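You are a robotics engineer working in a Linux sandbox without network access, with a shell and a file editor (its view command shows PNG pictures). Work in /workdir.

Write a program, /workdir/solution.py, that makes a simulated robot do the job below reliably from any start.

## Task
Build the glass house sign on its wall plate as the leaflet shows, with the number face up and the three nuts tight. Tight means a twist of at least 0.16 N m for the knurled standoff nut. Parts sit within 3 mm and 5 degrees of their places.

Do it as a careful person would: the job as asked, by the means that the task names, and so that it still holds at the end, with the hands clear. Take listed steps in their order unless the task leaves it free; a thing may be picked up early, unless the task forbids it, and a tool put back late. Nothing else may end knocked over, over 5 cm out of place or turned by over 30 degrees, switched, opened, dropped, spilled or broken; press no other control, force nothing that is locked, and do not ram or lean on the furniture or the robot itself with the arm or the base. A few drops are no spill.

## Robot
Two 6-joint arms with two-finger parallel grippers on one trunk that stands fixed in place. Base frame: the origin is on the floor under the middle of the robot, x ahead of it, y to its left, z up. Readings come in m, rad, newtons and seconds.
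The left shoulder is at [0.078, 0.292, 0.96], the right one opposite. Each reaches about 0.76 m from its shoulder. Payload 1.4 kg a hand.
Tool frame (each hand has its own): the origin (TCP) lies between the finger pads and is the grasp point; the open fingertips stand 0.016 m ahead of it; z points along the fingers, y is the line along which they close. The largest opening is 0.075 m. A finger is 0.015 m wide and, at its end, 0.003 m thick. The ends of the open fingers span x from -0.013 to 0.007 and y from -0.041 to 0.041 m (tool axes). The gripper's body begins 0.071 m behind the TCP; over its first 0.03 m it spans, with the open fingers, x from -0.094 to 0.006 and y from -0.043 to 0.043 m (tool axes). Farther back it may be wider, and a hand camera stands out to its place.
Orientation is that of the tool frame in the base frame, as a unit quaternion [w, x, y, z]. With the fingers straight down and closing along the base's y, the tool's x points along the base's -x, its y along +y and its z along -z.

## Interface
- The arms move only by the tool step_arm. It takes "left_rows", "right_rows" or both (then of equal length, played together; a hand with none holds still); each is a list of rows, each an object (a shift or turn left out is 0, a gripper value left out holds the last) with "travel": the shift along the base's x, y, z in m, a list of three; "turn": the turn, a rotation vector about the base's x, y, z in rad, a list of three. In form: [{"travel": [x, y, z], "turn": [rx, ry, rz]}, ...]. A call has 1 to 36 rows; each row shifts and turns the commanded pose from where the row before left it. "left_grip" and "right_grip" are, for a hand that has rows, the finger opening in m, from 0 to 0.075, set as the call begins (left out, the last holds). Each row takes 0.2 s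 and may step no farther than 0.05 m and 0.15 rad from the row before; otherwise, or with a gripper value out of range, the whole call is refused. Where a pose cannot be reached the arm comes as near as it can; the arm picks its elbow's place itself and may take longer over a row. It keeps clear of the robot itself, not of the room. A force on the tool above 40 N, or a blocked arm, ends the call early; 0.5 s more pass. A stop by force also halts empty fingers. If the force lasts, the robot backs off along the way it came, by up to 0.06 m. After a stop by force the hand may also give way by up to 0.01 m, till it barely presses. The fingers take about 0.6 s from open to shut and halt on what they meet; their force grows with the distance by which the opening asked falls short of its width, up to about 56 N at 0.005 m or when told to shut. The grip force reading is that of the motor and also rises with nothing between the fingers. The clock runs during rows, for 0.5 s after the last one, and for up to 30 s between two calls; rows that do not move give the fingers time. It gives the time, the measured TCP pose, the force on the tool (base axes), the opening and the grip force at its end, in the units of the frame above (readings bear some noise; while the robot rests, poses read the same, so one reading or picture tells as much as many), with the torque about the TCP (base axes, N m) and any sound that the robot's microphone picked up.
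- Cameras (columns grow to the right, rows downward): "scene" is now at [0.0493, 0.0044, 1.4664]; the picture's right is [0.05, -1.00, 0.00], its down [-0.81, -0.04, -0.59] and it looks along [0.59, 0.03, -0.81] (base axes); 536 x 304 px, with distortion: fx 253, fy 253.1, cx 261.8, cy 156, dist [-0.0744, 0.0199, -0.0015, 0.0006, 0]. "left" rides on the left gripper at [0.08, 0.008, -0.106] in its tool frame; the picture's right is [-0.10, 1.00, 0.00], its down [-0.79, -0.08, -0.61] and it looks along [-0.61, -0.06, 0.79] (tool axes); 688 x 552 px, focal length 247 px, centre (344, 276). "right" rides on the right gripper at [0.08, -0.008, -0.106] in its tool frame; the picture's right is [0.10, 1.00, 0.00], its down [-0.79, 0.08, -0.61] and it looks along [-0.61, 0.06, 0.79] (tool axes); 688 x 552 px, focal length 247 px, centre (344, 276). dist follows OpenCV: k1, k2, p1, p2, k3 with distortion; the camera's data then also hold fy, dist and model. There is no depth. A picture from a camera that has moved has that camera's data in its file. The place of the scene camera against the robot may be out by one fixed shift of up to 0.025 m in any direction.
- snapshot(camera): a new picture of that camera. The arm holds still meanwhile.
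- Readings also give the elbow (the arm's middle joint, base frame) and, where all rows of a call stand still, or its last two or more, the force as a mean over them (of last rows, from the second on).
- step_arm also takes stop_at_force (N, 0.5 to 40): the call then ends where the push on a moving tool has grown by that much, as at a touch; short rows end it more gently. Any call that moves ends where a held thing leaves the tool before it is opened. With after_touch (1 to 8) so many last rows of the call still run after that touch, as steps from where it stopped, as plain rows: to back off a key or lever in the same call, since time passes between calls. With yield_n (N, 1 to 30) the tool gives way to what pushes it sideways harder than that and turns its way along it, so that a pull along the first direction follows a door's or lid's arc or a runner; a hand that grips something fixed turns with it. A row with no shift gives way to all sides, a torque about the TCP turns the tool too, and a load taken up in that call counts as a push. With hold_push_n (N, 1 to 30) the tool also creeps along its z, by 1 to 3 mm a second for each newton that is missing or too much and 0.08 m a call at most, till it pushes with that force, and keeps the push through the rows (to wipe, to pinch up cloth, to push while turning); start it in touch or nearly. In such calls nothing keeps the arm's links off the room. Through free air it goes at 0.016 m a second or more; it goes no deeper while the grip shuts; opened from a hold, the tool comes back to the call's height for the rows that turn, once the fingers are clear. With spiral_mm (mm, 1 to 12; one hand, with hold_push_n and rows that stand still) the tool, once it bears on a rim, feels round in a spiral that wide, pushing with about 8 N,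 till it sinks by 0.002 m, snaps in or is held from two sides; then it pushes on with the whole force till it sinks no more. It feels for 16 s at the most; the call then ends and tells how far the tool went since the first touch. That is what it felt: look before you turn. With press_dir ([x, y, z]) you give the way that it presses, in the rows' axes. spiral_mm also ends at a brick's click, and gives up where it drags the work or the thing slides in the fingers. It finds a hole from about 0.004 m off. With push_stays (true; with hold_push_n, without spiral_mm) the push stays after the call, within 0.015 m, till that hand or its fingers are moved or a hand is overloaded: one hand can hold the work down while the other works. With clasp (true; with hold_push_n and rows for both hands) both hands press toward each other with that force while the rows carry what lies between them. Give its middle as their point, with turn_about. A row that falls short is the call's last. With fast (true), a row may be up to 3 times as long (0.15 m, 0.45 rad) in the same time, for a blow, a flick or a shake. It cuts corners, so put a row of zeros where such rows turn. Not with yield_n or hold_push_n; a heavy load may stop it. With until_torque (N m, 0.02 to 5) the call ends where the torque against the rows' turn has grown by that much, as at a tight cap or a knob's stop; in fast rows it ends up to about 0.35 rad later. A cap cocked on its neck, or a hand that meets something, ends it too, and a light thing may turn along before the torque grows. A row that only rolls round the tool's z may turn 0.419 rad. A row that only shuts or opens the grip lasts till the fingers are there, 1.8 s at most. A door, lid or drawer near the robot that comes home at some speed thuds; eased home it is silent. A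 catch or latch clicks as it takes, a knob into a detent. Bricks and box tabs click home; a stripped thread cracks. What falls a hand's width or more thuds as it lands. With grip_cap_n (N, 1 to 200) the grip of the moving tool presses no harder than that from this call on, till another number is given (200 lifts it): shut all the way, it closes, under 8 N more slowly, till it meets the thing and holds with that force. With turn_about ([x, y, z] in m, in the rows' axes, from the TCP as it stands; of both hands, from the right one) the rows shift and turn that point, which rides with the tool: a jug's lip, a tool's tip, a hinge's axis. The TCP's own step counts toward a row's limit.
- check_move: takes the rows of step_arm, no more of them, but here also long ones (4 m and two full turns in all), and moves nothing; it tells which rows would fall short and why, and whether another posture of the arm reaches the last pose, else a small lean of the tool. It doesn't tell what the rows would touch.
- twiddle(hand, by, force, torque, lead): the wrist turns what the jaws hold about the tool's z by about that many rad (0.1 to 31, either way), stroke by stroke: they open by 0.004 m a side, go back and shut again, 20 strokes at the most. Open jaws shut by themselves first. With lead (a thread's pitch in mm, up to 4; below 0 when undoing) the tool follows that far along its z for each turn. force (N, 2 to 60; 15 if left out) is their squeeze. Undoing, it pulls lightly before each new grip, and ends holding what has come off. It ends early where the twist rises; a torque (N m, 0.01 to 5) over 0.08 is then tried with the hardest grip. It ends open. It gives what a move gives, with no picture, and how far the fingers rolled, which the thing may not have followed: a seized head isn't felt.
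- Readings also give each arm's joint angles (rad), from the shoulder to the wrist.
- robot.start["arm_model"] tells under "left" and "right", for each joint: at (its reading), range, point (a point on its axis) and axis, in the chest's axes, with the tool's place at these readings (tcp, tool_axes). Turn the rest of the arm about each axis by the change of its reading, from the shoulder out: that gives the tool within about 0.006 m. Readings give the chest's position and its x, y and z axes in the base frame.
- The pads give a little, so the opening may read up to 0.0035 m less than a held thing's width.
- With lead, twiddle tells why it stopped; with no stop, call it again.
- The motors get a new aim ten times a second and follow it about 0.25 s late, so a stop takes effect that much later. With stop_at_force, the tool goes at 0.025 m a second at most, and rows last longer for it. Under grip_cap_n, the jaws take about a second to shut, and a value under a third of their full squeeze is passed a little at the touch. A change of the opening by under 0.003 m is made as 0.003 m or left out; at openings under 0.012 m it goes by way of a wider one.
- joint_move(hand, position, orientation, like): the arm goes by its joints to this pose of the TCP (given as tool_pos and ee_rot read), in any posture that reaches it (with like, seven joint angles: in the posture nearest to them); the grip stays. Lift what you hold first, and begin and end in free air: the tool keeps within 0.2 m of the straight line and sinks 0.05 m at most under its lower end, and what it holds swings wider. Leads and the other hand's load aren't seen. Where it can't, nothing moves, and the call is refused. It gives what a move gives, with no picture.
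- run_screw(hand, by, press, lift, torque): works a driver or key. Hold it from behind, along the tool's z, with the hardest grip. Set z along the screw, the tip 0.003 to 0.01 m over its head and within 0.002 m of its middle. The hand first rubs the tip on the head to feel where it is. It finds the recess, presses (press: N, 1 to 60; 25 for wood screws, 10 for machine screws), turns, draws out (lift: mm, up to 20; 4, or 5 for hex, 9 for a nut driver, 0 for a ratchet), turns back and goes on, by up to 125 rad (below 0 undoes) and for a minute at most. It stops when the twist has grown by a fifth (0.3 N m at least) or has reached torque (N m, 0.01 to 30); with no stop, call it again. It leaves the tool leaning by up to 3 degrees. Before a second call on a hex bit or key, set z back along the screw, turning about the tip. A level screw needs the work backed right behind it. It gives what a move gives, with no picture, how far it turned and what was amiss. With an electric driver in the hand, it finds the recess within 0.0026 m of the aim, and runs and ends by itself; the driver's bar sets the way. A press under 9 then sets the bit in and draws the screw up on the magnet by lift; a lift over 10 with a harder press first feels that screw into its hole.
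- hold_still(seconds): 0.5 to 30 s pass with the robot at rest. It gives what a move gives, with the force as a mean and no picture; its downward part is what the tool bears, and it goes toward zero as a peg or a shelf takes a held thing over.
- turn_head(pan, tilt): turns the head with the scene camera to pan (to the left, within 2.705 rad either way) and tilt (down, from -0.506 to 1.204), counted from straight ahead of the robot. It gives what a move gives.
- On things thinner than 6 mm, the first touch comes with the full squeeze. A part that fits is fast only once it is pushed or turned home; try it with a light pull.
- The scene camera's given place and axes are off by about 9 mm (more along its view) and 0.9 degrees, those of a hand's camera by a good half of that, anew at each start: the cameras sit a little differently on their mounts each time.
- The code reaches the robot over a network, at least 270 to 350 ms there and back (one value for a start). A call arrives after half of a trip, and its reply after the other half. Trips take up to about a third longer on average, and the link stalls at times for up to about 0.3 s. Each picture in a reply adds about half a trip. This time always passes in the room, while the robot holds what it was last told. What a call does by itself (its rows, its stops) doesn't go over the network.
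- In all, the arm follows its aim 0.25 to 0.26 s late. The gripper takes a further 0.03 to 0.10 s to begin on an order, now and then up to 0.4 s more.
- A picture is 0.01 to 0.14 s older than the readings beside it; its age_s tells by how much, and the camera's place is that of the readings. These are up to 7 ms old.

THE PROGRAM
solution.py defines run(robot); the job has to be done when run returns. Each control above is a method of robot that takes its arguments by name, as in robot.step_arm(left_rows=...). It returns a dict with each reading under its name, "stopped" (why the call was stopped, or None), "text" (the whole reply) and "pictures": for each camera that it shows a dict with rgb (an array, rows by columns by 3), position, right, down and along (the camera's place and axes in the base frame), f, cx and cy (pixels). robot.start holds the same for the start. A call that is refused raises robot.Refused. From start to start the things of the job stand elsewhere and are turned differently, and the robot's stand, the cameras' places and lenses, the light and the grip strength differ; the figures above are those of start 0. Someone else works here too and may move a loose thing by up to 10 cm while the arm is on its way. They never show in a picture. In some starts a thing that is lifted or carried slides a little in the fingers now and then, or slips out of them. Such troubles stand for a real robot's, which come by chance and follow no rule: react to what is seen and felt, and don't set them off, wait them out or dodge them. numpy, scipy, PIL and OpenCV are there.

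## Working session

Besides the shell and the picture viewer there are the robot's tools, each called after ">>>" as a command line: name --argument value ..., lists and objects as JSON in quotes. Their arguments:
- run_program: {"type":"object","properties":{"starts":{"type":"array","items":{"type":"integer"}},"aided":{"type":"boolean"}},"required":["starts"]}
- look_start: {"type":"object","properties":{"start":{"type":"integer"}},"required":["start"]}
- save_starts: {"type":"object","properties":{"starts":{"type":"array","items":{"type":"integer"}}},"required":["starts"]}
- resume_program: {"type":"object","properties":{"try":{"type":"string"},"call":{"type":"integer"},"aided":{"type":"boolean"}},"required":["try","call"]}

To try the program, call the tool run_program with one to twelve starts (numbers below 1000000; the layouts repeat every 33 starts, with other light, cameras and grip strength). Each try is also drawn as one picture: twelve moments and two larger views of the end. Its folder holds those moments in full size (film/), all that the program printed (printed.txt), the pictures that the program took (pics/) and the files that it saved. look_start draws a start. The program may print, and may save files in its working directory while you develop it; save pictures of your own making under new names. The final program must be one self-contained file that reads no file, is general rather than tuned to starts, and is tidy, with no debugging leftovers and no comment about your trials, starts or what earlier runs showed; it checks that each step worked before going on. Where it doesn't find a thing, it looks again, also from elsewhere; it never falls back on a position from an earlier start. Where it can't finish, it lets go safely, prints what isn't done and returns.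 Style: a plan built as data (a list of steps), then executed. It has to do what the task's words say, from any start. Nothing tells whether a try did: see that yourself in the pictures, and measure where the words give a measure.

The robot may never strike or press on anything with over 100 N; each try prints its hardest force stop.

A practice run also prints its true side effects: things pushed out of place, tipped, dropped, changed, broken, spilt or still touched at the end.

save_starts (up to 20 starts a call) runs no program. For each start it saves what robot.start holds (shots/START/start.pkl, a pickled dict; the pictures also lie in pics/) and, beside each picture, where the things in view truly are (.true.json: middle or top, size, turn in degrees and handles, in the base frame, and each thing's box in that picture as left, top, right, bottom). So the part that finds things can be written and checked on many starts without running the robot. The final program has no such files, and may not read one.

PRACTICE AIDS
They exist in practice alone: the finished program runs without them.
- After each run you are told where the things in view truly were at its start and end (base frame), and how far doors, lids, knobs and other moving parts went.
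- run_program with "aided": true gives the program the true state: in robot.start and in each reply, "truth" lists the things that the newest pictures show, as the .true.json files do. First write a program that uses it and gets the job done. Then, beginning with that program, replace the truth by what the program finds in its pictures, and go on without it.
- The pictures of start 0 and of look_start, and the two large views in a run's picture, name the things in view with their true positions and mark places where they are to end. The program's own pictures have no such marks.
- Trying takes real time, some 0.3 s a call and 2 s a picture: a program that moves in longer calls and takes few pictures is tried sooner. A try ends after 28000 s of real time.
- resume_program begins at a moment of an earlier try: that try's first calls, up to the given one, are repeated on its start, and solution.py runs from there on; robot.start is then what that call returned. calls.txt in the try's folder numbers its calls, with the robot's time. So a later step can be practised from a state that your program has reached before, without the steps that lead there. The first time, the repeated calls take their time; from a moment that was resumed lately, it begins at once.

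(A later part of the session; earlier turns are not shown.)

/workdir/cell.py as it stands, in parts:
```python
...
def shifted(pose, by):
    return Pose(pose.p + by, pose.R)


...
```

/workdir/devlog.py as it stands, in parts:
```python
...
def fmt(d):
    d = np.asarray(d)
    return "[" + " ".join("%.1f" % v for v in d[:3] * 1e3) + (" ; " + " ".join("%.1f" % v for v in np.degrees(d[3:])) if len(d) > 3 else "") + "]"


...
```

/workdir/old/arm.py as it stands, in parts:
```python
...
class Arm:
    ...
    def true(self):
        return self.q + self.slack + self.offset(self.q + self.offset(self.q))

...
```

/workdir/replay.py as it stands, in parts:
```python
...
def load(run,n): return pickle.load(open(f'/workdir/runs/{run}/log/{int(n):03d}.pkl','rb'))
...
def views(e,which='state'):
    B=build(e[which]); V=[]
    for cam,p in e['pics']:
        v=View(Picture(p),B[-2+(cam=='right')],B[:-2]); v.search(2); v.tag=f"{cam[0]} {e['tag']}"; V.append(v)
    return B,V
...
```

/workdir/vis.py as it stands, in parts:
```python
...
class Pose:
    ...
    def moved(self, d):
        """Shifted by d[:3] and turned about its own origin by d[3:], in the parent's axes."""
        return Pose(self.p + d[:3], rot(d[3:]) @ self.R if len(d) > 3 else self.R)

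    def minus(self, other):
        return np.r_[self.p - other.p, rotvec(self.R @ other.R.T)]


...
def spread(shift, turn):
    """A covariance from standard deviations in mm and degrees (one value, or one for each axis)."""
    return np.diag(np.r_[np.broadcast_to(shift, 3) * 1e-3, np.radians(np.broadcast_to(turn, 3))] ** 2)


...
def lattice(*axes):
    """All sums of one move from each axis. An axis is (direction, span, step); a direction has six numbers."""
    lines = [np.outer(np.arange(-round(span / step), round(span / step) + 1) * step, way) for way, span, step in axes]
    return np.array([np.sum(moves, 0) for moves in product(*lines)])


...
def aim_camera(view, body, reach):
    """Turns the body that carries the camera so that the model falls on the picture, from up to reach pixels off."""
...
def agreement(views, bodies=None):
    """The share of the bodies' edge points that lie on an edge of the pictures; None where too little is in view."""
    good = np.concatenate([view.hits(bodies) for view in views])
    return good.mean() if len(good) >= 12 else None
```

View /workdir/runs/026_start64/pics/016_left.png

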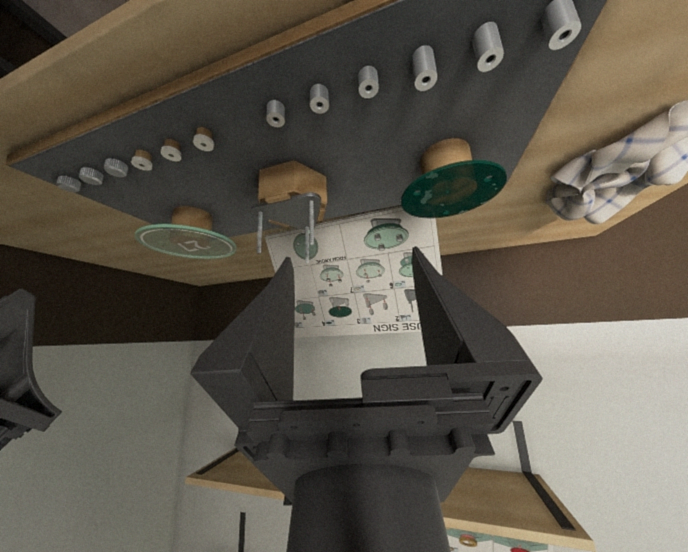

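```bash
cd /workdir; export OMP_NUM_THREADS=1; cat replay.py; cat arm.py; python replay.py 026_start64 2 1 0 p 1 1l 2l >/dev/null 2>&1; ls -la tmp/a.png
```

```text
from arm import *
from show import sheet
import pickle,glob,sys
from m0 import draw
def load(run,n): return pickle.load(open(f'/workdir/runs/{run}/log/{int(n):03d}.pkl','rb'))
def build(state):
    S,ops=state; B=[]
    for name,p,R,par in S:
        sh=board_shapes() if name=='board' else plate_shapes() if name=='plate' else part_shapes(name,ANY if par is not None and par>0 and name not in POSTS else LIGHT) if name in RADIUS else gripper_shapes(round(ops[name=='right'],3),0.0012) if name!='camera' else []
        B.append(Body(name,Pose(p,R),None,sh))
    for b,s in zip(B,S): b.parent=None if s[3] is None else B[s[3]]
    return B
def views(e,which='state'):
    B=build(e[which]); V=[]
    for cam,p in e['pics']:
        v=View(Picture(p),B[-2+(cam=='right')],B[:-2]); v.search(2); v.tag=f"{cam[0]} {e['tag']}"; V.append(v)
    return B,V
def label(im,t):
    im=np.ascontiguousarray(im); cv2.putText(im,t,(3,14),0,0.5,(0,0,255),1); return im
if __name__=='__main__':
    # run cols scale half centre(hand letter, p plate or f full) overlay looks
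    run,cols,scale,half,who,over=sys.argv[1:7]; ims=[]
    for n in sys.argv[7:]:
        only=n[-1] if n[-1] in 'lr' else None; n=n.rstrip('lr')
        B,V=views(load(run,n))
        for v in V:
            if only and v.tag[0]!=only: continue
            if over=='0': v.edges=v.edges[:1]; v.owner=v.owner[:1]; v.weight=v.weight[:1]; v.found=v.found[:1]; v.normal=v.normal[:1]
            c=None if who=='f' else ((B[1].world()([0,0,0.1]) if who=='p' else B[-4+(who=='r')].world()([0.006,0,0.016])-0.012*Z),int(half))
            ims.append(label(draw(v,int(scale),crop=c),n+' '+v.tag))
    sheet(ims,int(cols))
from kit import *

JOINTS = [0, 1, 3, 4, 5, 6]
FRICTION = np.radians([0.16, 0.33, 0.27, 0.24, 0.22, 0.2])
PLAY = np.radians([0.13, 0, 0, 0, 0, 0])
STIFFNESS = np.array([80, 80, 80, 10, 10, 10])
# The elbow's room counts for less, since a stretched arm is hard to steer.
ROOM = np.array([1, 1, 0.15, 1, 1, 1])
# The wrist has to stay ahead of this point or above it, or it meets the trunk.
TRUNK = np.array([0.207, 0, 0.92])
OPEN = 0.075
NO_LOAD = (0.0, np.zeros(3))
NEUTRAL = np.array([0, 0.5, 1.8, -0.2, 1.57, 0])
# Balls (x, y, z, radius) that fill out the wrist, the gripper, its open fingers and its camera.
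HAND_BALLS = np.array([(-0.044, 0, -0.14, 0.045), (-0.044, 0, -0.085, 0.06), (0.075, 0, -0.11, 0.03), (0.035, 0, -0.1, 0.02)]
                      + [(x, side * y, z, r) for side in (-1, 1) for x, y, z, r in ((-0.025, 0.03, -0.04, 0.035), (0, 0.025, 0, 0.022))])


def facing(yaw, pitch, roll=0.0):
    """The tool's axes: fingers leaning by pitch from straight down, toward yaw (degrees)."""
    yaw, pitch, roll = np.radians([yaw, pitch, roll])
    return rot(yaw * Z) @ rot(-pitch * Y) @ np.diag([-1.0, 1, -1]) @ rot(roll * Z)


def heading(way):
    return np.degrees(np.arctan2(way[1], way[0]))


class Arm:
    """One arm: its kinematics, and what pictures have shown of the error in its readings.

    The joints are soft: each comes to rest off its aim by its sag, give or take its friction."""

    def __init__(self, start, side):
        self.side, self.sign = side, 1 if side == "left" else -1
        model, chest = start["arm_model"][side], np.array(start["chest position"])
        self.zero, self.limits = np.array(model["at"])[JOINTS], np.array(model["range"])[JOINTS] + [0.002, -0.002]
        self.pivots, self.axes = np.array(model["point"])[JOINTS] + chest, unit(np.array(model["axis"])[JOINTS])
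        u, _, vt = np.linalg.svd(np.array(model["tool_axes"]).T)
        self.tip = Pose(model["tcp"] + chest, u @ vt)
        self.sightings, self.leftovers = [], None
        self.offset, self.stand, self.slack = np.zeros(6), np.zeros(3), np.zeros(6)
        self.load, self.way_out = NO_LOAD, None
        self.tool = Body(side, Pose(), doubt=spread(25, 4))
        along = unit(np.array([-0.609, -0.06 * self.sign, 0.791]))
        down = unit(np.cross(along, [-0.098 * self.sign, 0.995, 0]))
        self.camera = Body("camera", Pose([0.0797, 0.008 * self.sign, -0.106], np.c_[np.cross(down, along), down, along]), self.tool)
        self.fittings = camera_shapes(self.camera.pose)
        self.q = np.array(start[side + "_joint angles"])[JOINTS]
        self.read(start)
        self.aim = self.q.copy()

    def links(self, q):
        """The tool's pose at these joint angles as the robot reckons it, and the joints' pivots and axes."""
        R, p, pivots, axes = np.eye(3), np.zeros(3), [], []
        for pivot, axis, angle in zip(self.pivots, self.axes, q - self.zero):
            pivots.append(R @ pivot + p)
            axes.append(R @ axis)
            R = R @ rot(axis * angle)
            p = pivots[-1] - R @ pivot
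        return Pose(p, R) @ self.tip, pivots, axes

    def nominal(self, q):
        """The tool's pose at these joint angles as the robot reckons it, and its Jacobian."""
        pose, pivots, axes = self.links(q)
        return pose, np.r_[np.cross(axes, pose.p - pivots).T, np.transpose(axes)]

    def balls(self, q, cargo):
        """The middles and radii of balls that fill out the forearm, the hand, and points of a cargo in the tool's frame."""
        pose, pivots, _ = self.links(q)
        middles = np.r_[np.linspace(pivots[2], pivots[3], 7), pivots[4:], pose(HAND_BALLS[:, :3]), pose(cargo)]
        return middles, np.r_[np.full(9, 0.04), HAND_BALLS[:, 3], np.full(len(cargo), 0.005)]

    def chain(self, q):
        """The tool's true pose at these joint readings, and its Jacobian."""
        pose, J = self.nominal(q + self.offset)
        error = slide(self.stand)
        if self.leftovers:
            places, errors, last = self.leftovers
            distance = ((places - q) ** 2).sum(1)
            w = 1 / (0.15 ** 2 + distance) ** 2
            error = error + w @ errors / (w.sum() + 10) + last * np.exp(-distance[-1] / 0.4 ** 2)
        return pose.moved(error), J

    def sighted(self):
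        """Keeps what a picture has shown of the tool's true pose, and fits the joints' offsets and the arm's stand anew."""
        here = self.now()
        self.sightings = [s for s in self.sightings if np.linalg.norm(s[0] - here) > 0.1] + [(here, self.tool.pose)]
        noise = np.repeat([0.0012, 0.005], 3)
        prior = 1 / np.r_[np.full(6, np.radians(2.5)), 0.025, 0.025, 0.012]
        self.leftovers = None
        for _ in range(2):
            A, b = [np.diag(prior)], [-prior * np.r_[self.offset, self.stand]]
            for q, seen in self.sightings:
                pose, J = self.chain(q)
                A.append(np.c_[J, np.eye(6, 3)] / noise[:, None])
                b.append(seen.minus(pose) / noise)
            step = np.linalg.lstsq(np.concatenate(A), np.concatenate(b), rcond=None)[0]
            self.offset, self.stand = self.offset + step[:6], self.stand + step[6:]
        errors = np.array([seen.minus(self.chain(q)[0]) for q, seen in self.sightings])
        self.leftovers = [np.array([q for q, _ in self.sightings]), errors, np.zeros(6)]
        self.leftovers[2] = self.tool.pose.minus(self.chain(here)[0])

    def now(self):
        """The joint readings, with the play between motor and link."""
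        return self.q + self.slack

    def read(self, reply):
        """Takes in new readings; the tool's position has finer digits than the joint angles."""
        q = np.array(reply[self.side + "_joint angles"])[JOINTS]
        pose, J = self.nominal(q)
        q = q + J[:3].T @ np.linalg.solve(J[:3] @ J[:3].T + 0.003 * np.eye(3), reply[self.side + "_tool_pos"] - pose.p)
        way = np.linalg.norm(q - self.q)
        far = 0.3 if len(self.sightings) > 3 else 0.8
        self.tool.doubt = self.tool.doubt + J @ J.T * np.radians(0.02 + 0.08 * min(way / 0.01, 1) + far * min(way, 1)) ** 2
        self.slack = np.clip(self.slack - (q - self.q), -PLAY, PLAY)
        self.q, self.opening = q, reply[self.side + "_opening"]
        self.force, self.torque = np.array(reply[self.side + "_force"]), np.array(reply[self.side + "_wrist_torque"])
        self.tool.pose, self.tool.shapes = self.chain(self.now())[0], gripper_shapes(round(self.opening, 3), 0.0012)

    def solve(self, pose, q=None):
        """Joint angles for a tool pose, and by how much (rad) they keep inside their limits and off the trunk."""
        q = self.now() if q is None else q
        scale = np.repeat([1, 0.2], 3)
        for _ in range(25):
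            now, J = self.chain(q)
            miss = pose.minus(now) * scale
            if np.linalg.norm(miss) < 5e-5:
                aim, wrist = q - self.sag(q), self.links(q)[1][3]
                return q, min(*ROOM * (aim - self.limits[:, 0]), *self.limits[:, 1] - aim, 4 * (wrist - TRUNK)[::2].max())
            J = J * scale[:, None]
            step = np.linalg.solve(J.T @ J + 1e-5 * np.eye(6), J.T @ miss)
            q = q + step * min(1, 0.5 / np.abs(step).max())
        return q, -1.0

    def sag(self, q):
        """How far the joints settle off their aims, under the load (its weight, and its place in the tool's frame)."""
        weight, place = self.load
        if not weight:
            return np.zeros(6)
        pose, J = self.chain(q)
        return J.T @ np.r_[-weight * Z, np.cross(pose.R @ place, -weight * Z)] / STIFFNESS

    def pushing(self, pose, force):
        """The aim at which the fingertips, held up at this tool pose, push with a force."""
        q = self.solve(pose)[0]
        return np.clip(q + self.chain(q)[1].T @ np.r_[force, np.cross(0.016 * pose.R[:, 2], force)] / STIFFNESS, *self.limits.T)

    def aims(self, path, pace):
        """Joint aims, one a row, that take the arm through these joint angles in spite of friction and play."""
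        aims, last = [self.aim], self.now()
        for q in path:
            end = q - self.sag(q) + (FRICTION + PLAY) * np.clip((q - last) / np.radians(0.15), -1, 1)
            end = np.clip(end, *self.limits.T)
            step = self.nominal(end)[0].minus(self.nominal(aims[-1])[0])
            n = int(max(np.linalg.norm(step[:3]) / pace, np.linalg.norm(step[3:]) / 0.14, np.abs(end - aims[-1]).max() / 0.2)) + 1
            aims += list(np.linspace(aims[-1], end, n + 1)[1:])
            last = q
        return aims[1:]

    def nudged(self, move):
        """The aim that makes a small move. A joint that turns back has first to cross its friction and play."""
        J = self.chain(self.now())[1] * np.repeat([1, 0.2], 3)[:, None]
        step = np.linalg.solve(J.T @ J + 2e-4 * np.eye(6), J.T @ (move * np.repeat([1, 0.2], 3)))
        way = np.sign(step) * (np.abs(step) > np.radians(0.04))
        idle = np.clip((self.q - self.aim - self.sag(self.q)) * way + FRICTION, 0, 2 * FRICTION) + self.slack * way + PLAY
        return np.clip(self.aim + step + 0.5 * way * idle, *self.limits.T)

    def rows(self, aims):
        """The rows for step_arm that lead through these aims."""
        rows, last = [], self.aim
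        for aim in aims:
            for n in range(1, 30):
                poses = [self.nominal(q)[0] for q in np.linspace(last, aim, n + 1)]
                steps = [b.minus(a) for a, b in zip(poses, poses[1:])]
                if all(np.linalg.norm(s[:3]) < 0.0495 and np.linalg.norm(s[3:]) < 0.149 for s in steps):
                    break
            rows += [{"travel": s[:3].tolist(), "turn": s[3:].tolist()} for s in steps]
            last = aim
        return rows

    def learn(self, way, gain):
        """Corrects the aim, which the robot doesn't tell, from where the joints came to rest after a free move that ended this way."""
        lag = self.q - self.aim - self.sag(self.q)
        error = np.where(np.abs(way) > np.radians(0.08), lag + FRICTION * np.sign(way), lag - np.clip(lag, -FRICTION, FRICTION))
        self.aim = self.aim + gain * error

    def bearing(self, point):
        """The way from the shoulder to a point, in degrees."""
        return heading(point - self.pivots[0])

    def room(self, poses, enough=0.0):
        """How far (rad) the joints keep inside their limits at these poses; it gives up once that is not enough."""
        q, least = NEUTRAL, 1.0
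        for pose in poses:
            q, room = self.solve(pose, q)
            least = min(least, room)
            if least <= enough:
                break
        return least

    def drawn_in(self, pose):
        """The pose, drawn toward the shoulder by as little as brings it well within reach."""
        home = unit((self.pivots[0] - pose.p) * [1, 1, 0])
        poses = (pose.moved(back * home) for back in np.arange(0, 0.25, 0.01))
        return next((p for p in poses if self.room([p], 0.06) > 0.06), pose)

    def eased(self, pose, pivot):
        """The pose, leaned about a pivot by as little as brings it within reach."""
        across = rot(np.radians(self.bearing(pose([0, 0, -0.186]))) * Z) @ Y
        for lean in sorted(np.radians(np.arange(-10, 10.1, 0.5)), key=abs):
            leaned = Pose(pivot, rot(lean * across)) @ Pose(-pivot) @ pose
            if self.room([leaned]) > 0.012:
                return leaned
        return pose
-rw-r--r-- 1 agent agent 2137983 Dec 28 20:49 tmp/a.png
```

```bash
cd /workdir; cat kit.py find.py devlog.py; cat solution.py; cat dev_solution.py
```

```text
from vis import *

# The kit, in the board's frame: its origin is on the mat under the wall plate's middle.
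STUDS = [0.05 * np.array([np.cos(a), np.sin(a), 0]) for a in np.radians([0, 120, 240])]
MAT_TOP = 0.76
STUD_TOP = 0.123
POST_TOP = 0.06
PLATE_PLACE = (0.0008, 0.0002, 0.0004)
POSTS = {"green": (0.02, 0.235), "clear": (0.02, -0.235)}
MAT_FRONT, MAT_BACK, MAT_SIDE = -0.179, 0.137, 0.347
ROW_X = -0.13
ROW_Y = {"long": (0.206, 0.258, 0.31), "short": (0.05, 0.102, 0.154),
         "bush": (-0.05, -0.102, -0.154), "nut": (-0.206, -0.258, -0.31)}
RADIUS = {"long": 0.0093, "short": 0.0093, "bush": 0.0103, "nut": 0.0113, "green": 0.0673, "clear": 0.0824}
HEIGHT = {"long": 0.028, "short": 0.016, "bush": 0.005, "nut": 0.0145, "green": 0.005, "clear": 0.005}
SEAT = {"long": 0.0552, "green": 0.0834, "short": 0.0886, "clear": 0.1047, "bush": 0.1098, "nut": 0.1148}
WEIGHT = {"long": 0.15, "short": 0.1, "bush": 0.0, "nut": 0.15, "green": 1.75, "clear": 2.6}
SMALL, TWO_ENDED = ("long", "short", "bush", "nut"), ("bush", "nut")
# How far a part's foot reaches under its origin.
FOOT = {"long": 0, "short": 0, "bush": 0.0038, "nut": 0, "green": 0, "clear": 0}
# Runs of the outline of the number on the clear disc, in mm, with the paint on their left.
NUMBER = [[(-15.7, 27.3), (-16.1, 3.8)], [(-10.6, 5.2), (-10.4, 19.2)], [(7.7, 12.4), (-10.5, 27.7)],
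          [(-5.7, 17.6), (7.6, 6.2), (16.1, 3.9), (23.1, 7.1), (26.0, 14.6)], [(24.5, -28.9), (24.9, -5.4)],
          [(19.4, -6.8), (19.1, -21.3)], [(17.6, -22.3), (-16.1, -7.7)], [(-16.2, -13.4), (22.5, -29.6)]]


def box(lo, hi):
    return np.array([(x, y, z) for x in (lo[0], hi[0]) for y in (lo[1], hi[1]) for z in (lo[2], hi[2])])


def board_shapes():
    """The mat's rim, the nest, the posts and the bushes' holders; then the board, the table and the leaflet's room."""
    rim = [line([MAT_BACK, -MAT_SIDE, 0], [MAT_BACK, MAT_SIDE, 0], X, MAT),
           line([MAT_FRONT, -MAT_SIDE, -0.001], [MAT_FRONT, MAT_SIDE, -0.001], -X, MAT)]
    rim += [line([MAT_FRONT, s * MAT_SIDE, 0], [MAT_BACK, s * MAT_SIDE, 0], s * Y, MAT) for s in (-1, 1)]
    nest = [(0.058 * np.cos(a), 0.058 * np.sin(a)) for a in np.radians(np.arange(30, 360, 60))]
    return ([Marks(Edges.join(rim)), Block(nest, 0, 0.05, WOOD, top=False)]
            + [Cylinder(0.0338, 0, POST_TOP, WOOD, at=at, top=False) for at in POSTS.values()]
            + [Cylinder(0.0086, 0, 0.012, WOOD, at=(ROW_X, y), top=False) for y in ROW_Y["bush"]]
            + [Lump(box((-0.181, -0.35, -0.02), (0.14, 0.35, -0.001))), Lump(box((-0.4, -0.7, -0.06), (0.4, 0.7, -0.02))),
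               Lump(box((0.15, -0.35, -0.02), (0.3, 0.35, 0.25)))])


def plate_shapes():
    shapes = [Block([s[:2] for s in STUDS], 0.05, SEAT["long"], ANY, rounding=0.0148)]
    for s in STUDS:
        shapes += [Cylinder(0.003, SEAT["long"] + 0.001, STUD_TOP - 0.002, ANY, at=s, top=False, bottom=False),
                   Cylinder(0.0018, STUD_TOP - 0.001, STUD_TOP, ANY, at=s, bottom=False)]
    return shapes


def part_shapes(kind, contrast=LIGHT):
    """A part's shapes. Its origin is the middle of its underside (of a bush: of its flange's underside).

    The last shape of a disc shows how it is turned."""
    r, h = RADIUS[kind], HEIGHT[kind]
    if kind == "nut":
        return [Cylinder(r, 0, h - 0.0015, contrast, top=False), Cylinder(r - 0.0013, h - 0.0015, h, contrast, bottom=False)]
    if kind == "bush":
        return [Cylinder(r, 0, h, contrast), Cylinder(0.0049, -FOOT[kind], 0, contrast, top=False)]
    if kind == "green":
        return [Cylinder(r, 0, h, GREEN), Marks(Edges.join([circle(0.005, s + h * Z, MINT) for s in STUDS]), Z)]
    if kind == "clear":
        inner = circle(0.0715, h * Z)
        ring, number = [circle(0.0755, h * Z, LIGHT), Edges(inner.points, inner.step, -inner.out, LIGHT)], []
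        for run in NUMBER:
            p = np.c_[np.array(run) * 1e-3, np.full(len(run), h)]
            number += [line(a, b, np.cross(unit(b - a), Z), LIGHT, 0.0003) for a, b in zip(p, p[1:])]
        return [Cylinder(r, 0, h, MINT), Marks(Edges.join(ring), Z), Marks(Edges.join(number), Z)]
    return [Cylinder(r, 0, h, contrast)]


def bore_marks(kind):
    """The dark mouths of a small part's bore; a nut is closed at its top."""
    ends = [(-FOOT[kind], -Z)] + [(HEIGHT[kind], Z)] * (kind != "nut")
    return [Marks(circle(0.0034, z * Z, DARK), way) for z, way in ends]


class Part(Body):
    """A loose part of the kit, till it has a stud."""

    def __init__(self, kind, pose, parent):
        super().__init__(kind, pose, parent, part_shapes(kind), resting(1.5, 1.5 if kind in POSTS else 0.02))
        self.stud, self.home, self.turns = None, pose, 0

    def middle(self):
        return self.world()(HEIGHT[self.name] / 2 * Z)

    def axis(self):
        return self.world().R[:, 2]

    def width(self, R):
        """Its width between the fingers of a tool with these axes."""
        return HEIGHT[self.name] + FOOT[self.name] if abs(self.axis() @ R[:, 1]) > 0.7 else 2 * RADIUS[self.name]


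def rest_place(kind, i=0):
    """Where the kit's layout has a part."""
    if kind in POSTS:
        return np.array([*POSTS[kind], POST_TOP])
    return np.array([ROW_X, ROW_Y[kind][i], 0.012 if kind == "bush" else 0.0])


# A finger in the tool's frame, in mm (x, y outward from its pad, z): runs of its outline with their outward ways,
# and the corners of its two convex pieces.
FINGER = [([(-6.7, 0, 14.7), (-16, 0, 5), (-26, 0.5, -6.7), (-39.4, 1.3, -23.1)], (-1, 0, 1)),
          ([(5.9, 3.2, 14), (5.9, 6.3, -4), (6, 7.7, -11.7), (5.9, 16.3, -31.9), (6, 22.9, -47.9)], (0, 1, 0)),
          ([(5, 0, 16), (-7, 0, 16)], (0, -1, 0.3)),
          ([(6, 0.3, 16), (6, 2.7, 16)], (0, 0, 1))]
FINGER_PIECES = [[(6, 0, 16), (-8, 0, 16), (6, 3, 16), (-8, 3, 16), (6, 0, -12), (6, 8, -12), (-31, 0, -12), (-31, 8, -12)],
                 [(6, 0, -12), (6, 8, -12), (-31, 0, -12), (-31, 8, -12), (6, 0, -70), (6, 30, -60),
                  (-94, 0, -50), (-94, 28, -53), (-94, 0, -70), (-94, 28, -70)]]


def on_finger(points, side, opening):
    return (np.array(points) * 1e-3 + opening / 2 * Y) * [1, side, 1]


def finger_marks(opening):
    runs = []
    for side in (-1, 1):
        for points, out in FINGER:
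            p = on_finger(points, side, opening)
            runs += [line(a, b, np.array(out) * [1, side, 1], DARK, 0.0002) for a, b in zip(p, p[1:])]
    return [Marks(Edges.join(runs))]


@lru_cache(64)
def gripper_shapes(opening, margin=0.0):
    """The fingers, grown by a margin, the gripper's body and the wrist."""
    grown = box([-margin] * 3, [margin] * 3) if margin else np.zeros((1, 3))
    fingers = [Lump((on_finger(piece, side, opening)[:, None] + grown).reshape(-1, 3))
               for side in (-1, 1) for piece in FINGER_PIECES]
    return fingers + [Lump(box((-0.096, -0.046, -0.101), (0.008, 0.046, -0.069))), Lump(box((-0.08, -0.036, -0.23), (-0.008, 0.036, -0.1)))]


def camera_shapes(mount):
    """The hand camera's housing and its stalk."""
    housing = mount(box([-0.012, -0.012, -0.02], [0.012, 0.012, 0.002]))
    return [Lump(housing), Lump(np.r_[box((0.0, -0.006, -0.098), (0.008, 0.006, -0.082)), mount.p + box([-0.006] * 3, [0.006] * 3)])]
from arm import *


def supports(things):
    """Points on the table and on the open tops of the things, with room above them for a small part."""
    board = things[0].pose
    grid = board(list(product(np.arange(-0.33, 0.2, 0.004), np.arange(-0.52, 0.52, 0.004), [0]))) * [1, 1, 0]
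    solids = [(body.world(), shape) for body in things if body.name not in SMALL for shape in body.solids()]
    points = []
    for place, shape in solids:
        top = place(shape.cloud)[:, 2].max()
        if top < board.p[2] + STUD_TOP - 0.005:
            points.append(grid[outside(shape, place.inv()(grid + (top - 0.002) * Z)) < 0] + top * Z)
    points = np.concatenate(points)
    for place, shape in solids:
        points = points[outside(shape, place.inv()(points + 0.008 * Z)) > 0.004]
        points = points[(points[:, 2] < board.p[2] + 0.01) | ~hidden(place.inv()(board.p + 9 * Z), place.inv()(points + 0.008 * Z), shape.planes)]
    return points


def paleness(view, points):
    """How much paler the picture is at these points than a part's width from them; nan where they are not in view."""
    pc = view.camera.world().inv()(points)
    uv, size = view.picture.project(pc), 0.012 * view.picture.f[0] / np.maximum(pc[:, 2], 0.02)
    seen = (pc[:, 2] > 0.05) & view.picture.inside(uv, 10)
    seen[seen] = view.clear(points[seen])
    for body in view.bodies:
        if body.name in SMALL:
            seen &= np.linalg.norm(uv - view.pixels(body.middle()), axis=1) > size
    right = unit(np.cross(pc, Y))
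    around = np.stack([np.cos(a) * right + np.sin(a) * np.cross(unit(pc), right) for a in np.arange(12) * np.pi / 6], 1)
    blue = cv2.GaussianBlur(view.picture.img[..., 2], (0, 0), 1.5)
    inner, outer = (np.concatenate([view.picture.sample(some, blue) for some in np.array_split(view.picture.project(pc[:, None] + r * around), 4)])
                    for r in (0.0055, 0.02))
    inner, outer = inner.mean(1), np.sort(outer, 1)[:, 7]
    return np.where(seen, (inner - outer) / (0.1 + inner + outer), np.nan)


def blobs(views, points, near, count):
    """The points at which the pictures agree best on a pale thing that the model lacks, with a leaning to near ones."""
    pale = np.array([paleness(view, points + 0.008 * Z) for view in views])
    score = np.nansum(np.tanh(4 * pale), 0) / (np.isfinite(pale).sum(0) + 1) - np.linalg.norm((points - near)[:, :2], axis=1)
    found = []
    for _ in range(count):
        found.append(points[score.argmax()])
        score[np.linalg.norm(points - found[-1], axis=1) < 0.014] = -np.inf
    return found


def rest_poses(kind, point, turns):
    """The ways in which a small part may rest on a point."""
    h, two_ended = HEIGHT[kind], kind in TWO_ENDED
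    poses = [Pose(point + FOOT[kind] * Z)] + [Pose(point + h * Z, rot(np.pi * X))] * two_ended
    for angle in np.arange(0, np.pi * (1 + two_ended), np.pi / turns):
        R = rot(angle * Z) @ rot(np.pi / 2 * Y)
        poses.append(Pose(point + RADIUS[kind] * Z - h / 2 * R[:, 2], R))
    return poses


Match = namedtuple("Match", "evidence score pose")


def match(views, kind, poses, moves, on_stud=False):
    """The best fit of a small part to the pictures, from any of these poses by any of these moves.

    On a stud it may stand before the white leaflet, so any edge counts there, though for less."""
    body = Part(kind, None, None)
    body.shapes = part_shapes(kind, ANY) if on_stud else part_shapes(kind, PALE) + bore_marks(kind)
    views = [View(view.picture, view.camera, view.bodies + [body]) for view in views]
    matches = []
    for body.pose in poses:
        score = scan(views, body, moves, spacing=1) - 0.15 * on_stud
        matches.append(Match((score - 0.3) * sum(len(view.uv) for view in views), score, body.pose))
    return max(matches, key=lambda m: m.evidence)


def find_turn(views, disc, span):
    """Turns a disc about its axis, by up to span rad, so that its holes or its number fall on the pictures."""
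    shown = disc.shapes[-1].fixed
    marks = Body("marks", Pose(), disc, [Marks(Edges(shown.points, shown.step, shown.out, ANY), Z)])
    scan([View(view.picture, view.camera, view.bodies + [marks]) for view in views], marks,
         lattice((turn(disc.world().R[:, 2]), span, 0.01)), spacing=1.5, toll=0.1)
    if np.abs(marks.pose.minus(Pose())).max() > 1e-6: __import__("devlog").note("  turned", np.degrees(rotvec(marks.pose.R)[2]).round(1))  # DEV
    disc.pose = disc.pose @ marks.pose
import pickle, time, builtins, os
import numpy as np
np.set_printoptions(linewidth=200, suppress=True, precision=4, legacy="1.25")
T0 = time.time()
os.getcwd() == "/workdir" or os.makedirs("log", exist_ok=True)
STATE = dict(calls=0, move=0.0, pic=0.0, pics=0, n=0, recent=[], reply={}, truth=None)


def note(*a):
    with open("dev.txt", "a") as f:
        builtins.print(*a, file=f)


def fmt(d):
    d = np.asarray(d)
    return "[" + " ".join("%.1f" % v for v in d[:3] * 1e3) + (" ; " + " ".join("%.1f" % v for v in np.degrees(d[3:])) if len(d) > 3 else "") + "]"


class Spy:
    def __init__(self, robot):
        self.robot, self.start, self.Refused = robot, robot.start, robot.Refused
        for t in robot.start.get("truth") or []:
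            if "board" in t["name"]:
                STATE["C"] = np.array([t["centre"][0] + 0.02, t["centre"][1], 0.76])

    def __getattr__(self, name):
        def call(**k):
            t = time.time()
            STATE["calls"] += 1
            r = getattr(self.robot, name)(**k)
            if r.get("truth"):
                STATE["truth"] = r["truth"]
                for x in r["truth"]:
                    if "board" in x["name"] and "C" not in STATE:
                        STATE["C"] = np.array([x["centre"][0] + 0.02, x["centre"][1], 0.76])
            if name == "snapshot":
                STATE["pic"] += time.time() - t
                STATE["pics"] += 1
                STATE["recent"] = STATE["recent"][-3:] + [(k["camera"], r["pictures"][k["camera"]])]
            else:
                STATE["move"] += time.time() - t
                STATE["reply"] = {a: b for a, b in r.items() if a not in ("pictures", "truth")}
                odd = [l for l in r["text"].split("\n") if ("reach" in l or "sound" in l or "stop" in l or "heard" in l or "left the" in l) and "so far" not in l]
                if odd:
                    note("   !!", r["time"], odd)
            return r
        return call


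def state(c):
    B = c.bodies() + [a.camera for a in c.arms]
    return [(b.name, b.pose.p, b.pose.R, B.index(b.parent) if b.parent else None) for b in B], [a.opening for a in c.arms]


def record(c, kind, tag, n, views=None, priors=None, seek=None):
    if kind == "state":
        STATE["before"] = state(c)
        return
    STATE["n"] += 1
    B = c.bodies()
    pickle.dump(dict(tag=tag, before=STATE["before"], state=state(c), pics=STATE["recent"][-n:], truth=STATE["truth"], reply=STATE["reply"],
                     priors={B.index(b): (p.p, p.R, cov) for b, (p, cov) in priors.items() if b in B}), open("log/%03d.pkl" % STATE["n"], "wb"))
    from vis import agreement, Pose
    out = []
    for k, b in enumerate(B):
        if b in priors and (b.name in ("left", "right") or b in (seek or ())):
            was = Pose(*STATE["before"][0][k][1:3])
            tool = b.name in ("left", "right")
            out.append(f"| {b.name} {fmt(b.pose.minus(was))} " + "/".join("%.2f" % (agreement([v], None if tool else [b]) or -1) for v in views if not tool or v.camera.parent is b))
    note("look#%d" % STATE["n"], tag, *out)


NAMES = {"long": "long", "short": "short", "bush": "bush", "nut": "nut", "green": "green", "clear": "clear", "plate": "plate"}


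def truth(c, body):
    """True place relative to the true board, mm."""
    if not STATE["truth"] or STATE.get("C") is None:
        return ""
    p = c.board.pose.inv()(body.middle() if hasattr(body, "middle") else body.world().p)
    T = [t for t in STATE["truth"] if NAMES[body.name] in t["name"]]
    if not T:
        return ""
    t = min(T, key=lambda t: np.linalg.norm(t["centre"] - STATE["C"] - p))
    return f"true {np.round((t['centre'] - STATE['C']) * 1e3).astype(int)} y{t['yaw']:.0f} t{t['tilt']}"


def checkpoint(c, name):
    robot, c.robot = c.robot, None
    pickle.dump((c, {k: STATE[k] for k in ("calls", "n", "C") if k in STATE}), open(f"ck_{name}.pkl", "wb"))
    c.robot = robot
    note(f"=== {name}: calls {STATE['calls']} sim {STATE['reply'].get('time')} real {time.time() - T0:.0f} cpu {time.process_time():.0f} move {STATE['move']:.0f} pic {STATE['pic']:.0f}/{STATE['pics']}")


def nut_yaw(c, nut):
    T = [t for t in STATE["truth"] or [] if "nut" in t["name"]]
    if not T or "C" not in STATE:
        return 0
    p = c.board.pose.inv()(nut.middle())
    return min(T, key=lambda t: np.linalg.norm(t["centre"] - STATE["C"] - p))["yaw"]


def dump(c):
    STATE["troubles"] = STATE.get("troubles", 0) + 1
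    for part in c.lost + [p for a in c.arms for p in c.held(a)]:
        for t in STATE["truth"] or []:
            if NAMES[part.name] in t["name"] and "C" in STATE:
                note("    is", part.name, np.round((t["centre"] - STATE["C"]) * 1e3).astype(int), "y", t["yaw"], "t", t["tilt"])
    checkpoint(c, "t%d" % STATE["troubles"])
import os, sys, traceback
os.environ["OMP_NUM_THREADS"] = "1"
sys.path.insert(0, "/workdir")
import job
from job import *


def run(robot):
    try:
        del job.PLAN[5:]
        job.run(Spy(robot))
    except Exception:
        note(traceback.format_exc())
import os, sys, traceback
os.environ["OMP_NUM_THREADS"] = "1"
sys.path.insert(0, "/workdir")
import job
from job import *


def run(robot):
    try:
        job.run(Spy(robot))
    except Exception:
        note(traceback.format_exc())
```

```bash
cd /workdir; export OMP_NUM_THREADS=1; python replay.py 026_start64 2 1 0 f 1 1l 2l 2>&1 | tail; ls -la tmp/a.png
```

```text
-rw-r--r-- 1 agent agent 1167395 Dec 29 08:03 tmp/a.png
```

View /workdir/tmp/a.png

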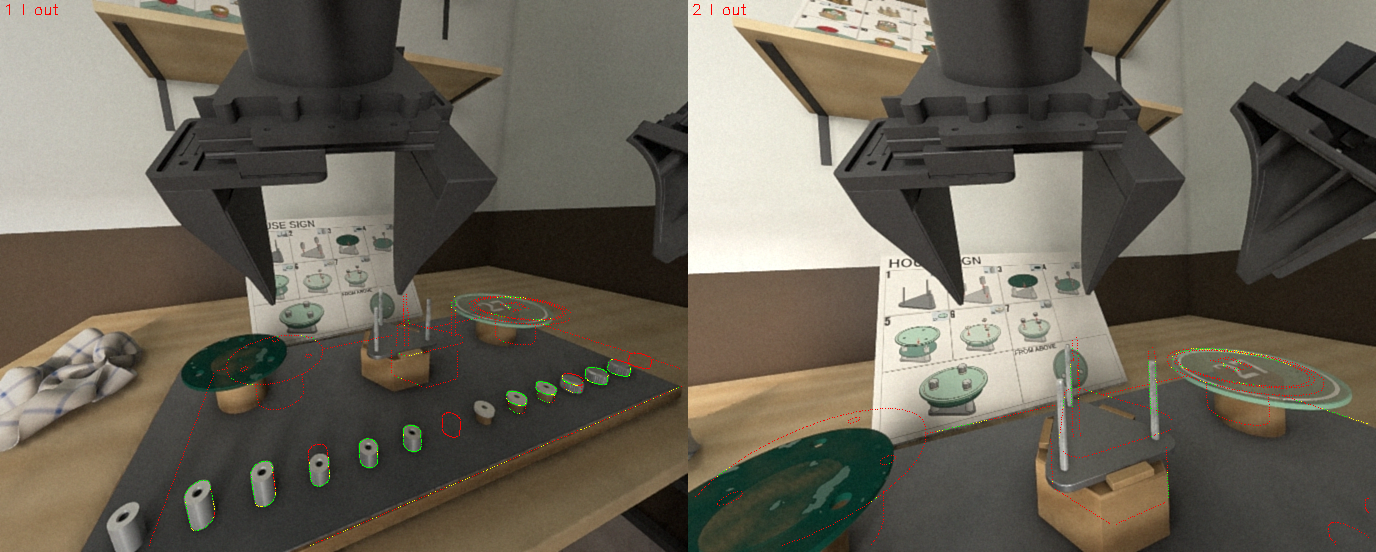

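```bash
cd /workdir; for d in runs/024_* runs/026_* runs/023_*; do echo $d $(grep -m1 '^board' $d/dev.txt | cut -c1-32) ; grep -B2 -E '^look#[12] ' $d/dev.txt | grep -E 'look#|trials' | cut -c1-140; done | head -90; ls runs/025_start64
```

```text
runs/024_start11 board [0.557 0.0279 0.741 ] [-0
  trials 0.35 0.23 0.30 0.19 0.31 0.74
  trials 0.29 0.17 0.14 0.48 0.23 0.65
look#1 out | left [5.7 -23.4 6.7 ; -0.2 -3.3 0.6] 0.92 | right [4.6 -25.3 -3.0 ; -3.6 1.1 3.1] 0.83
look#2 out | left [-3.8 -0.6 -0.7 ; -0.1 0.2 0.3] 0.83 | right [1.7 -4.1 -0.3 ; -0.7 -0.0 0.2] 0.86
runs/024_start12 board [ 0.568 -0.0084 0.7464]
  trials 0.34 0.22 0.72
look#1 out | left [14.8 -7.6 -3.3 ; 0.1 1.0 2.0] 0.88 | right [18.0 -12.1 -0.1 ; -2.3 0.2 2.2] 0.83
look#2 out | left [-1.0 -0.7 -0.2 ; -0.0 0.2 0.1] 0.78 | right [0.5 -0.7 -1.2 ; -0.1 0.1 0.3] 0.86
runs/024_start14 board [ 0.5812 -0.0203 0.7383]
  trials 0.30 0.18 0.04 0.44 0.19 0.62
look#1 out | left [-21.9 -20.2 1.6 ; -2.5 0.2 1.5] 0.89 | right [-23.0 -21.0 0.8 ; 0.3 0.1 -0.9] 0.80
look#2 out | left [-1.5 0.1 -1.5 ; -0.0 0.1 0.2] 0.81 | right [-0.8 1.1 -2.6 ; 0.1 0.2 0.4] 0.82
runs/024_start16 board [0.6081 0.0381 0.7391] [0.
look#1 out | left [4.9 -13.0 7.5 ; -2.0 -2.2 1.3] 0.90 | right [5.4 -14.9 -2.6 ; 0.2 2.2 -2.5] 0.84
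look#2 out | left [-2.6 -2.4 -1.4 ; -0.2 0.1 0.1] 0.83 | right [-1.2 3.3 -0.9 ; 0.4 0.3 0.3] 0.89
runs/024_start19 board [0.4983 0.0194 0.7591] [ 1
  trials 0.36 0.23 0.21 0.36 0.77
look#1 out | left [-1.5 27.0 -7.7 ; -1.3 3.3 -0.7] 0.91 | right [-5.4 19.8 -1.0 ; -1.3 -0.2 -1.2] 0.80
look#2 out | left [-0.2 -1.8 0.4 ; 0.2 0.0 -0.0] 0.85 | right [-0.0 -1.6 0.4 ; -0.2 -0.1 0.4] 0.81
runs/024_start20 board [ 0.5906 -0.0492 0.7368]
look#1 out | left [-9.3 3.8 -2.1 ; 2.0 0.6 -2.0] 0.80 | right [-13.3 2.8 8.0 ; 2.4 -2.5 -2.7] 0.83
look#2 out | left [0.8 2.4 0.6 ; 0.2 -0.2 0.3] 0.75 | right [-2.4 1.8 -2.4 ; 0.2 0.1 0.3] 0.76
runs/024_start22 board [ 0.5011 -0.0225 0.7697]
look#1 out | left [1.9 -13.2 -8.0 ; 1.2 2.9 -0.8] 0.89 | right [-1.0 -25.5 -10.2 ; -3.6 3.0 -1.2] 0.64
look#2 out | left [0.1 -1.4 0.9 ; 0.1 -0.2 -0.1] 0.86 | right [1.4 -0.8 0.3 ; 0.3 0.3 1.1] 0.88
runs/024_start23 board [ 0.5823 -0.1149 0.7557]
  trials 0.30 0.18 0.18 0.64
look#1 out | left [-17.7 -9.6 -6.0 ; 2.6 1.1 -1.0] 0.90 | right [-19.3 -16.1 -4.8 ; -0.6 2.4 2.4] 0.84
look#2 out | left [-0.1 1.8 0.7 ; 0.4 -0.2 0.2] 0.81 | right [1.5 -3.2 -0.9 ; -0.6 0.1 0.4] 0.79
runs/024_start27 board [0.5053 0.0005 0.769 ] [-0
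look#1 out | left [3.9 5.9 -6.6 ; 0.6 2.2 -0.3] 0.90 | right [2.1 -0.9 -0.7 ; -1.2 0.1 -0.8] 0.83
look#2 out | left [-0.2 -0.4 0.2 ; 0.0 0.0 -0.0] 0.85 | right [-0.7 -0.0 -0.1 ; 0.0 0.1 0.5] 0.87
runs/024_start5 board [ 0.6733 -0.0724 0.745 ]
  trials 0.28 0.16 0.20 0.07 0.29 0.79
look#1 out | left [21.1 -24.8 2.5 ; 0.7 -1.5 -0.9] 0.92 | right [21.2 -23.1 -3.3 ; 1.7 2.5 -1.2] 0.87
look#2 out | left [-0.6 2.5 0.1 ; 0.2 0.1 0.0] 0.88 | right [-1.2 0.8 -1.2 ; 0.1 0.2 0.4] 0.86
runs/024_start59 board [0.4963 0.085 0.757 ] [ 0
look#1 out | left [-6.1 -13.9 -3.7 ; 0.0 1.1 2.1] 0.89 | right [-5.4 -19.4 -1.9 ; 0.1 1.2 -1.1] 0.81
look#2 out | left [-1.2 -1.8 -0.8 ; -0.1 0.1 0.2] 0.80 | right [-1.3 1.3 -2.1 ; 0.3 0.2 0.5] 0.80
runs/024_start9 board [0.5642 0.0353 0.7408] [-0
look#1 out | left [14.6 -8.1 -7.1 ; -0.5 3.2 -1.7] 0.90 | right [8.8 -17.4 -5.3 ; 0.3 2.8 -0.7] 0.80
look#2 out | left [0.5 0.4 -0.4 ; 0.4 0.1 0.1] 0.78 | right [2.0 -1.8 -1.3 ; -0.4 0.0 0.5] 0.76
runs/026_start31 board [0.6374 0.1247 0.7446] [0.
  trials 0.30 0.18 0.10 0.73
look#1 out | left [-18.5 22.3 7.0 ; -1.4 -2.8 2.7] 0.87 | right [-15.4 22.9 2.8 ; 2.3 0.1 -1.0] 0.83
look#2 out | left [-4.2 -3.4 -2.9 ; -0.2 0.1 0.2] 0.80 | right [0.2 -0.5 -1.8 ; -0.0 0.1 0.2] 0.85
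runs/026_start64 board [0.668 0.0639 0.7485] [-1
  trials 0.43 0.31 0.13 0.35 0.21 0.22 0.28 0.18
  trials 0.42 0.30 0.23 0.25 0.25 0.69
look#1 out | left [1.4 13.7 3.1 ; -1.8 -6.8 1.5] 0.40 | right [14.5 -35.0 2.5 ; 2.1 -0.4 -1.7] 0.83
  trials 0.21 0.14 0.13 0.02 0.04 0.14 0.07 0.10
look#2 out | left [-12.5 -23.7 -7.9 ; -1.6 2.4 -1.3] 0.22 | right [-2.6 2.5 -0.7 ; 0.3 0.1 0.2] 0.79
runs/026_start97 board [0.6465 0.1021 0.7413] [ 0
look#1 out | left [-3.0 5.2 7.2 ; -1.4 -2.4 1.3] 0.88 | right [-9.2 7.0 2.5 ; 2.2 -0.1 -2.5] 0.81
look#2 out | left [-4.7 -3.8 -0.8 ; -0.5 0.3 -0.2] 0.78 | right [-0.3 -2.2 -0.2 ; -0.1 0.0 -0.1] 0.77
runs/023_start0
log
```

```bash
cd /workdir; export OMP_NUM_THREADS=1; cat sub.py; cat t_dry.py; head -c 1500 runs/026_start64/calls.txt
cat > t_first.py <<'E'
from cell import *
import replay, glob, sys, time
rng=np.random.default_rng(0)
def orient(view, tool, doubt):
    pose, results = tool.pose, []
    for shift in sorted(lattice((X, 0.04, 0.02), (Y, 0.06, 0.02)), key=np.linalg.norm):
        tool.pose = shifted(pose, shift)
        aim_camera(view, tool, 36)
        fit([view], {tool: (pose, doubt)}, (9, 6, 4, 3))
        results.append((agreement([view]) or 0, tool.pose))
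        if results[-1][0] > 0.72: break
    share, tool.pose = max(results, key=lambda r: r[0])
    return results
for run in sorted(glob.glob('runs/02[46]_*'))[int(sys.argv[1])::2]:
    e=replay.load(run[5:],1)
    Bt,_=replay.views(e,'state')
    for k in (0,1):
        out=[]
        for trial in range(2):
            B,V=replay.views(e,'before'); tool=B[-4+k]; true=Bt[-4+k].pose
            if trial:
                a=rng.uniform(0,6.3); d=np.r_[0.04*np.cos(a),0.05*np.sin(a),rng.normal()*0.008,np.radians(3*rng.normal(size=3))]
                tool.pose=true.moved(d)
            t=time.time(); r=orient(V[k],tool,spread(27,4.5))
            s=sorted(x[0] for x in r)
            out.append("%s n%d best %.2f next %.2f miss %s %.0fs"%(fmt(d) if trial else '',len(r),s[-1],s[-2] if len(s)>1 else 0,fmt(tool.pose.minus(true)[:3]),time.time()-t))
        print(run[5:],k,*out,sep=' | ',flush=True)
E
(python t_first.py 0 > tmp/f0.txt 2>&1 &  python t_first.py 1 > tmp/f1.txt 2>&1; wait); cat tmp/f0.txt tmp/f1.txt
```

```text
def sub(f, *pairs):
    s=open(f).read()
    for a,b in pairs:
        assert s.count(a)==1,(f,a,s.count(a))
        s=s.replace(a,b)
    open(f,'w').write(s)
import sys,time,pickle,types,json,glob
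import job,cell,devlog
from job import *
V=len(sys.argv)>2
job.note=cell.note=lambda *a: print('   ',*a) if a[0]=='unreachable' or a[0].startswith('Traceback') or V and a[0].split()[0] in ('hold','strokes','stir') else None
job.checkpoint=lambda *a:None; job.dump=lambda *a:None
STATE['reply']={'time':0,'left_gripper_force':0,'right_gripper_force':0}
class Dry(Job):
    high=1; rows=0; worst=1
    def play(self,aims,grips=None,gain=0,wait=0,**o):
        self.rows+=max(len(a.rows(v)) for a,v in aims.items())+wait+5
        for arm,a in aims.items():
            arm.aim=a[-1]; arm.q=a[-1]+arm.sag(a[-1]); arm.tool.pose=arm.chain(arm.q)[0]
            arm.torque=np.array([0,0,0.5 if o.get('grip_cap_n',0)>30 else 0.1]); arm.force=np.zeros(3)
            if grips and arm in grips:
                g=grips[arm]
                if g==0:
                    p=min(self.parts,key=lambda p:np.linalg.norm(p.middle()-arm.tool.pose([0,0,.01]))-(RADIUS[p.name] if p.name in POSTS and abs(arm.tool.pose.R[2,1])>.7 else 0)); g=p.width(arm.tool.pose.R)
                arm.opening=g
        return True
    def look(self,arms,seek=None,tag=''): return []
    def expect(self,*a): pass
    def kept(self,v): return [View(None,None,[])]
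    def peer(self,p):
        v=Job.peer(self,p)
        if len(v)<2: print('   one peer',np.round(p,2))
        return v
    def on_stud(self,views,kind,stud):
        h=0.0038 if kind=='bush' and self.high>0 else 0; self.high-=kind=='bush'
        return Match(100,.9,Pose(self.stud(stud,SEAT[kind]+h)))
job.agreement=lambda *a:1; job.find_turn=lambda *a:None
import arm as A
A.FRICTION[:]=0; A.PLAY[:]=0
L=[(.5,0),(.5,.1),(.55,0),(.55,.05),(.6,-.1),(.6,.1),(.65,-.05),(.65,.1),(.65,0),(.6,0),(.6,-.05),(.6,.05),(.657,0),(.492,0)]
for C in (L[int(sys.argv[1])::2] if sys.argv[1] in "01" else L[8:9]):
    r=types.SimpleNamespace(start=pickle.load(open('shots/0/start.pkl','rb')),Refused=ZeroDivisionError)
    c=Dry(r); c.board.pose=Pose([*C,0.76]); t=time.time()
    ok=all(carry_out(c,s) for s in PLAN[2:])
    for o in OUTLOOKS: attempt(c,Step('outlook',Job.look_out,o))
    attempt(c,STAND_CLEAR)
    print(C,ok,'sim %.0f cpu %.0f'%(c.rows*.2,time.time()-t))
1 2.6 s step_arm
2 4.1 s turn_head
3 4.4 s snapshot
4 12.9 s step_arm
5 13.2 s snapshot
6 13.8 s snapshot
7 16.0 s step_arm
8 16.3 s snapshot
9 16.8 s snapshot
10 18.6 s step_arm
11 18.9 s snapshot
12 19.4 s snapshot
13 22.0 s step_arm
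14 22.4 s snapshot
15 22.9 s snapshot
16 36.3 s step_arm
17 36.7 s snapshot
18 37.2 s snapshot
19 42.8 s step_arm
20 43.2 s snapshot
21 43.7 s snapshot
22 49.8 s step_arm
23 50.1 s snapshot
24 50.6 s snapshot
25 55.5 s step_arm
26 55.8 s snapshot
27 56.3 s snapshot
28 62.2 s step_arm
29 62.6 s snapshot
30 63.1 s snapshot
31 67.9 s step_arm
32 68.2 s snapshot
33 68.7 s snapshot
34 74.6 s step_arm
35 75.0 s snapshot
36 75.5 s snapshot
37 81.7 s step_arm
Traceback (most recent call last):
  File "/workdir/t_first.py", line 15, in <module>
    e=replay.load(run[5:],1)
  File "/workdir/replay.py", line 5, in load
    def load(run,n): return pickle.load(open(f'/workdir/runs/{run}/log/{int(n):03d}.pkl','rb'))
                                        ~~~~^^^^^^^^^^^^^^^^^^^^^^^^^^^^^^^^^^^^^^^^^^^^^^^^^^
FileNotFoundError: [Errno 2] No such file or directory: '/workdir/runs/024_start11/log/001.pkl'
Traceback (most recent call last):
  File "/workdir/t_first.py", line 15, in <module>
    e=replay.load(run[5:],1)
  File "/workdir/replay.py", line 5, in load
    def load(run,n): return pickle.load(open(f'/workdir/runs/{run}/log/{int(n):03d}.pkl','rb'))
                                        ~~~~^^^^^^^^^^^^^^^^^^^^^^^^^^^^^^^^^^^^^^^^^^^^^^^^^^
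FileNotFoundError: [Errno 2] No such file or directory: '/workdir/runs/024_start12/log/001.pkl'
```

```bash
cd /workdir; ls runs/*/log/001.pkl; du -sh runs/* | head -40; df -h /workdir | tail -1; ls runs/024_start11 runs/025_start61
```

```text
runs/026_start31/log/001.pkl
runs/026_start64/log/001.pkl
runs/026_start97/log/001.pkl
1.1M	runs/022_start1
4.7M	runs/023_start0
91M	runs/024_start11
90M	runs/024_start12
68M	runs/024_start14
64M	runs/024_start16
65M	runs/024_start19
86M	runs/024_start20
81M	runs/024_start22
79M	runs/024_start23
68M	runs/024_start27
84M	runs/024_start5
71M	runs/024_start59
65M	runs/024_start9
8.0K	runs/025_start34
8.0K	runs/025_start37
8.0K	runs/025_start39
8.0K	runs/025_start41
8.0K	runs/025_start42
8.0K	runs/025_start46
8.0K	runs/025_start50
8.0K	runs/025_start61
8.0K	runs/025_start64
8.0K	runs/025_start68
8.0K	runs/025_start69
8.0K	runs/025_start92
58M	runs/026_start31
39M	runs/026_start64
56M	runs/026_start97
/dev/vda        252G  2.6G   79G   4% /
runs/024_start11:
calls.txt
ck_00.pkl
ck_01.pkl
ck_02.pkl
ck_03.pkl
ck_04.pkl
ck_05.pkl
ck_06.pkl
ck_07.pkl
ck_08.pkl
ck_09.pkl
ck_10.pkl
ck_11.pkl
ck_12.pkl
ck_13.pkl
ck_14.pkl
ck_15.pkl
ck_16.pkl
ck_t1.pkl
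ck_t2.pkl
ck_t3.pkl
ck_t4.pkl
ck_t5.pkl
dev.txt
log
printed.txt
solution.py

runs/025_start61:
log
```

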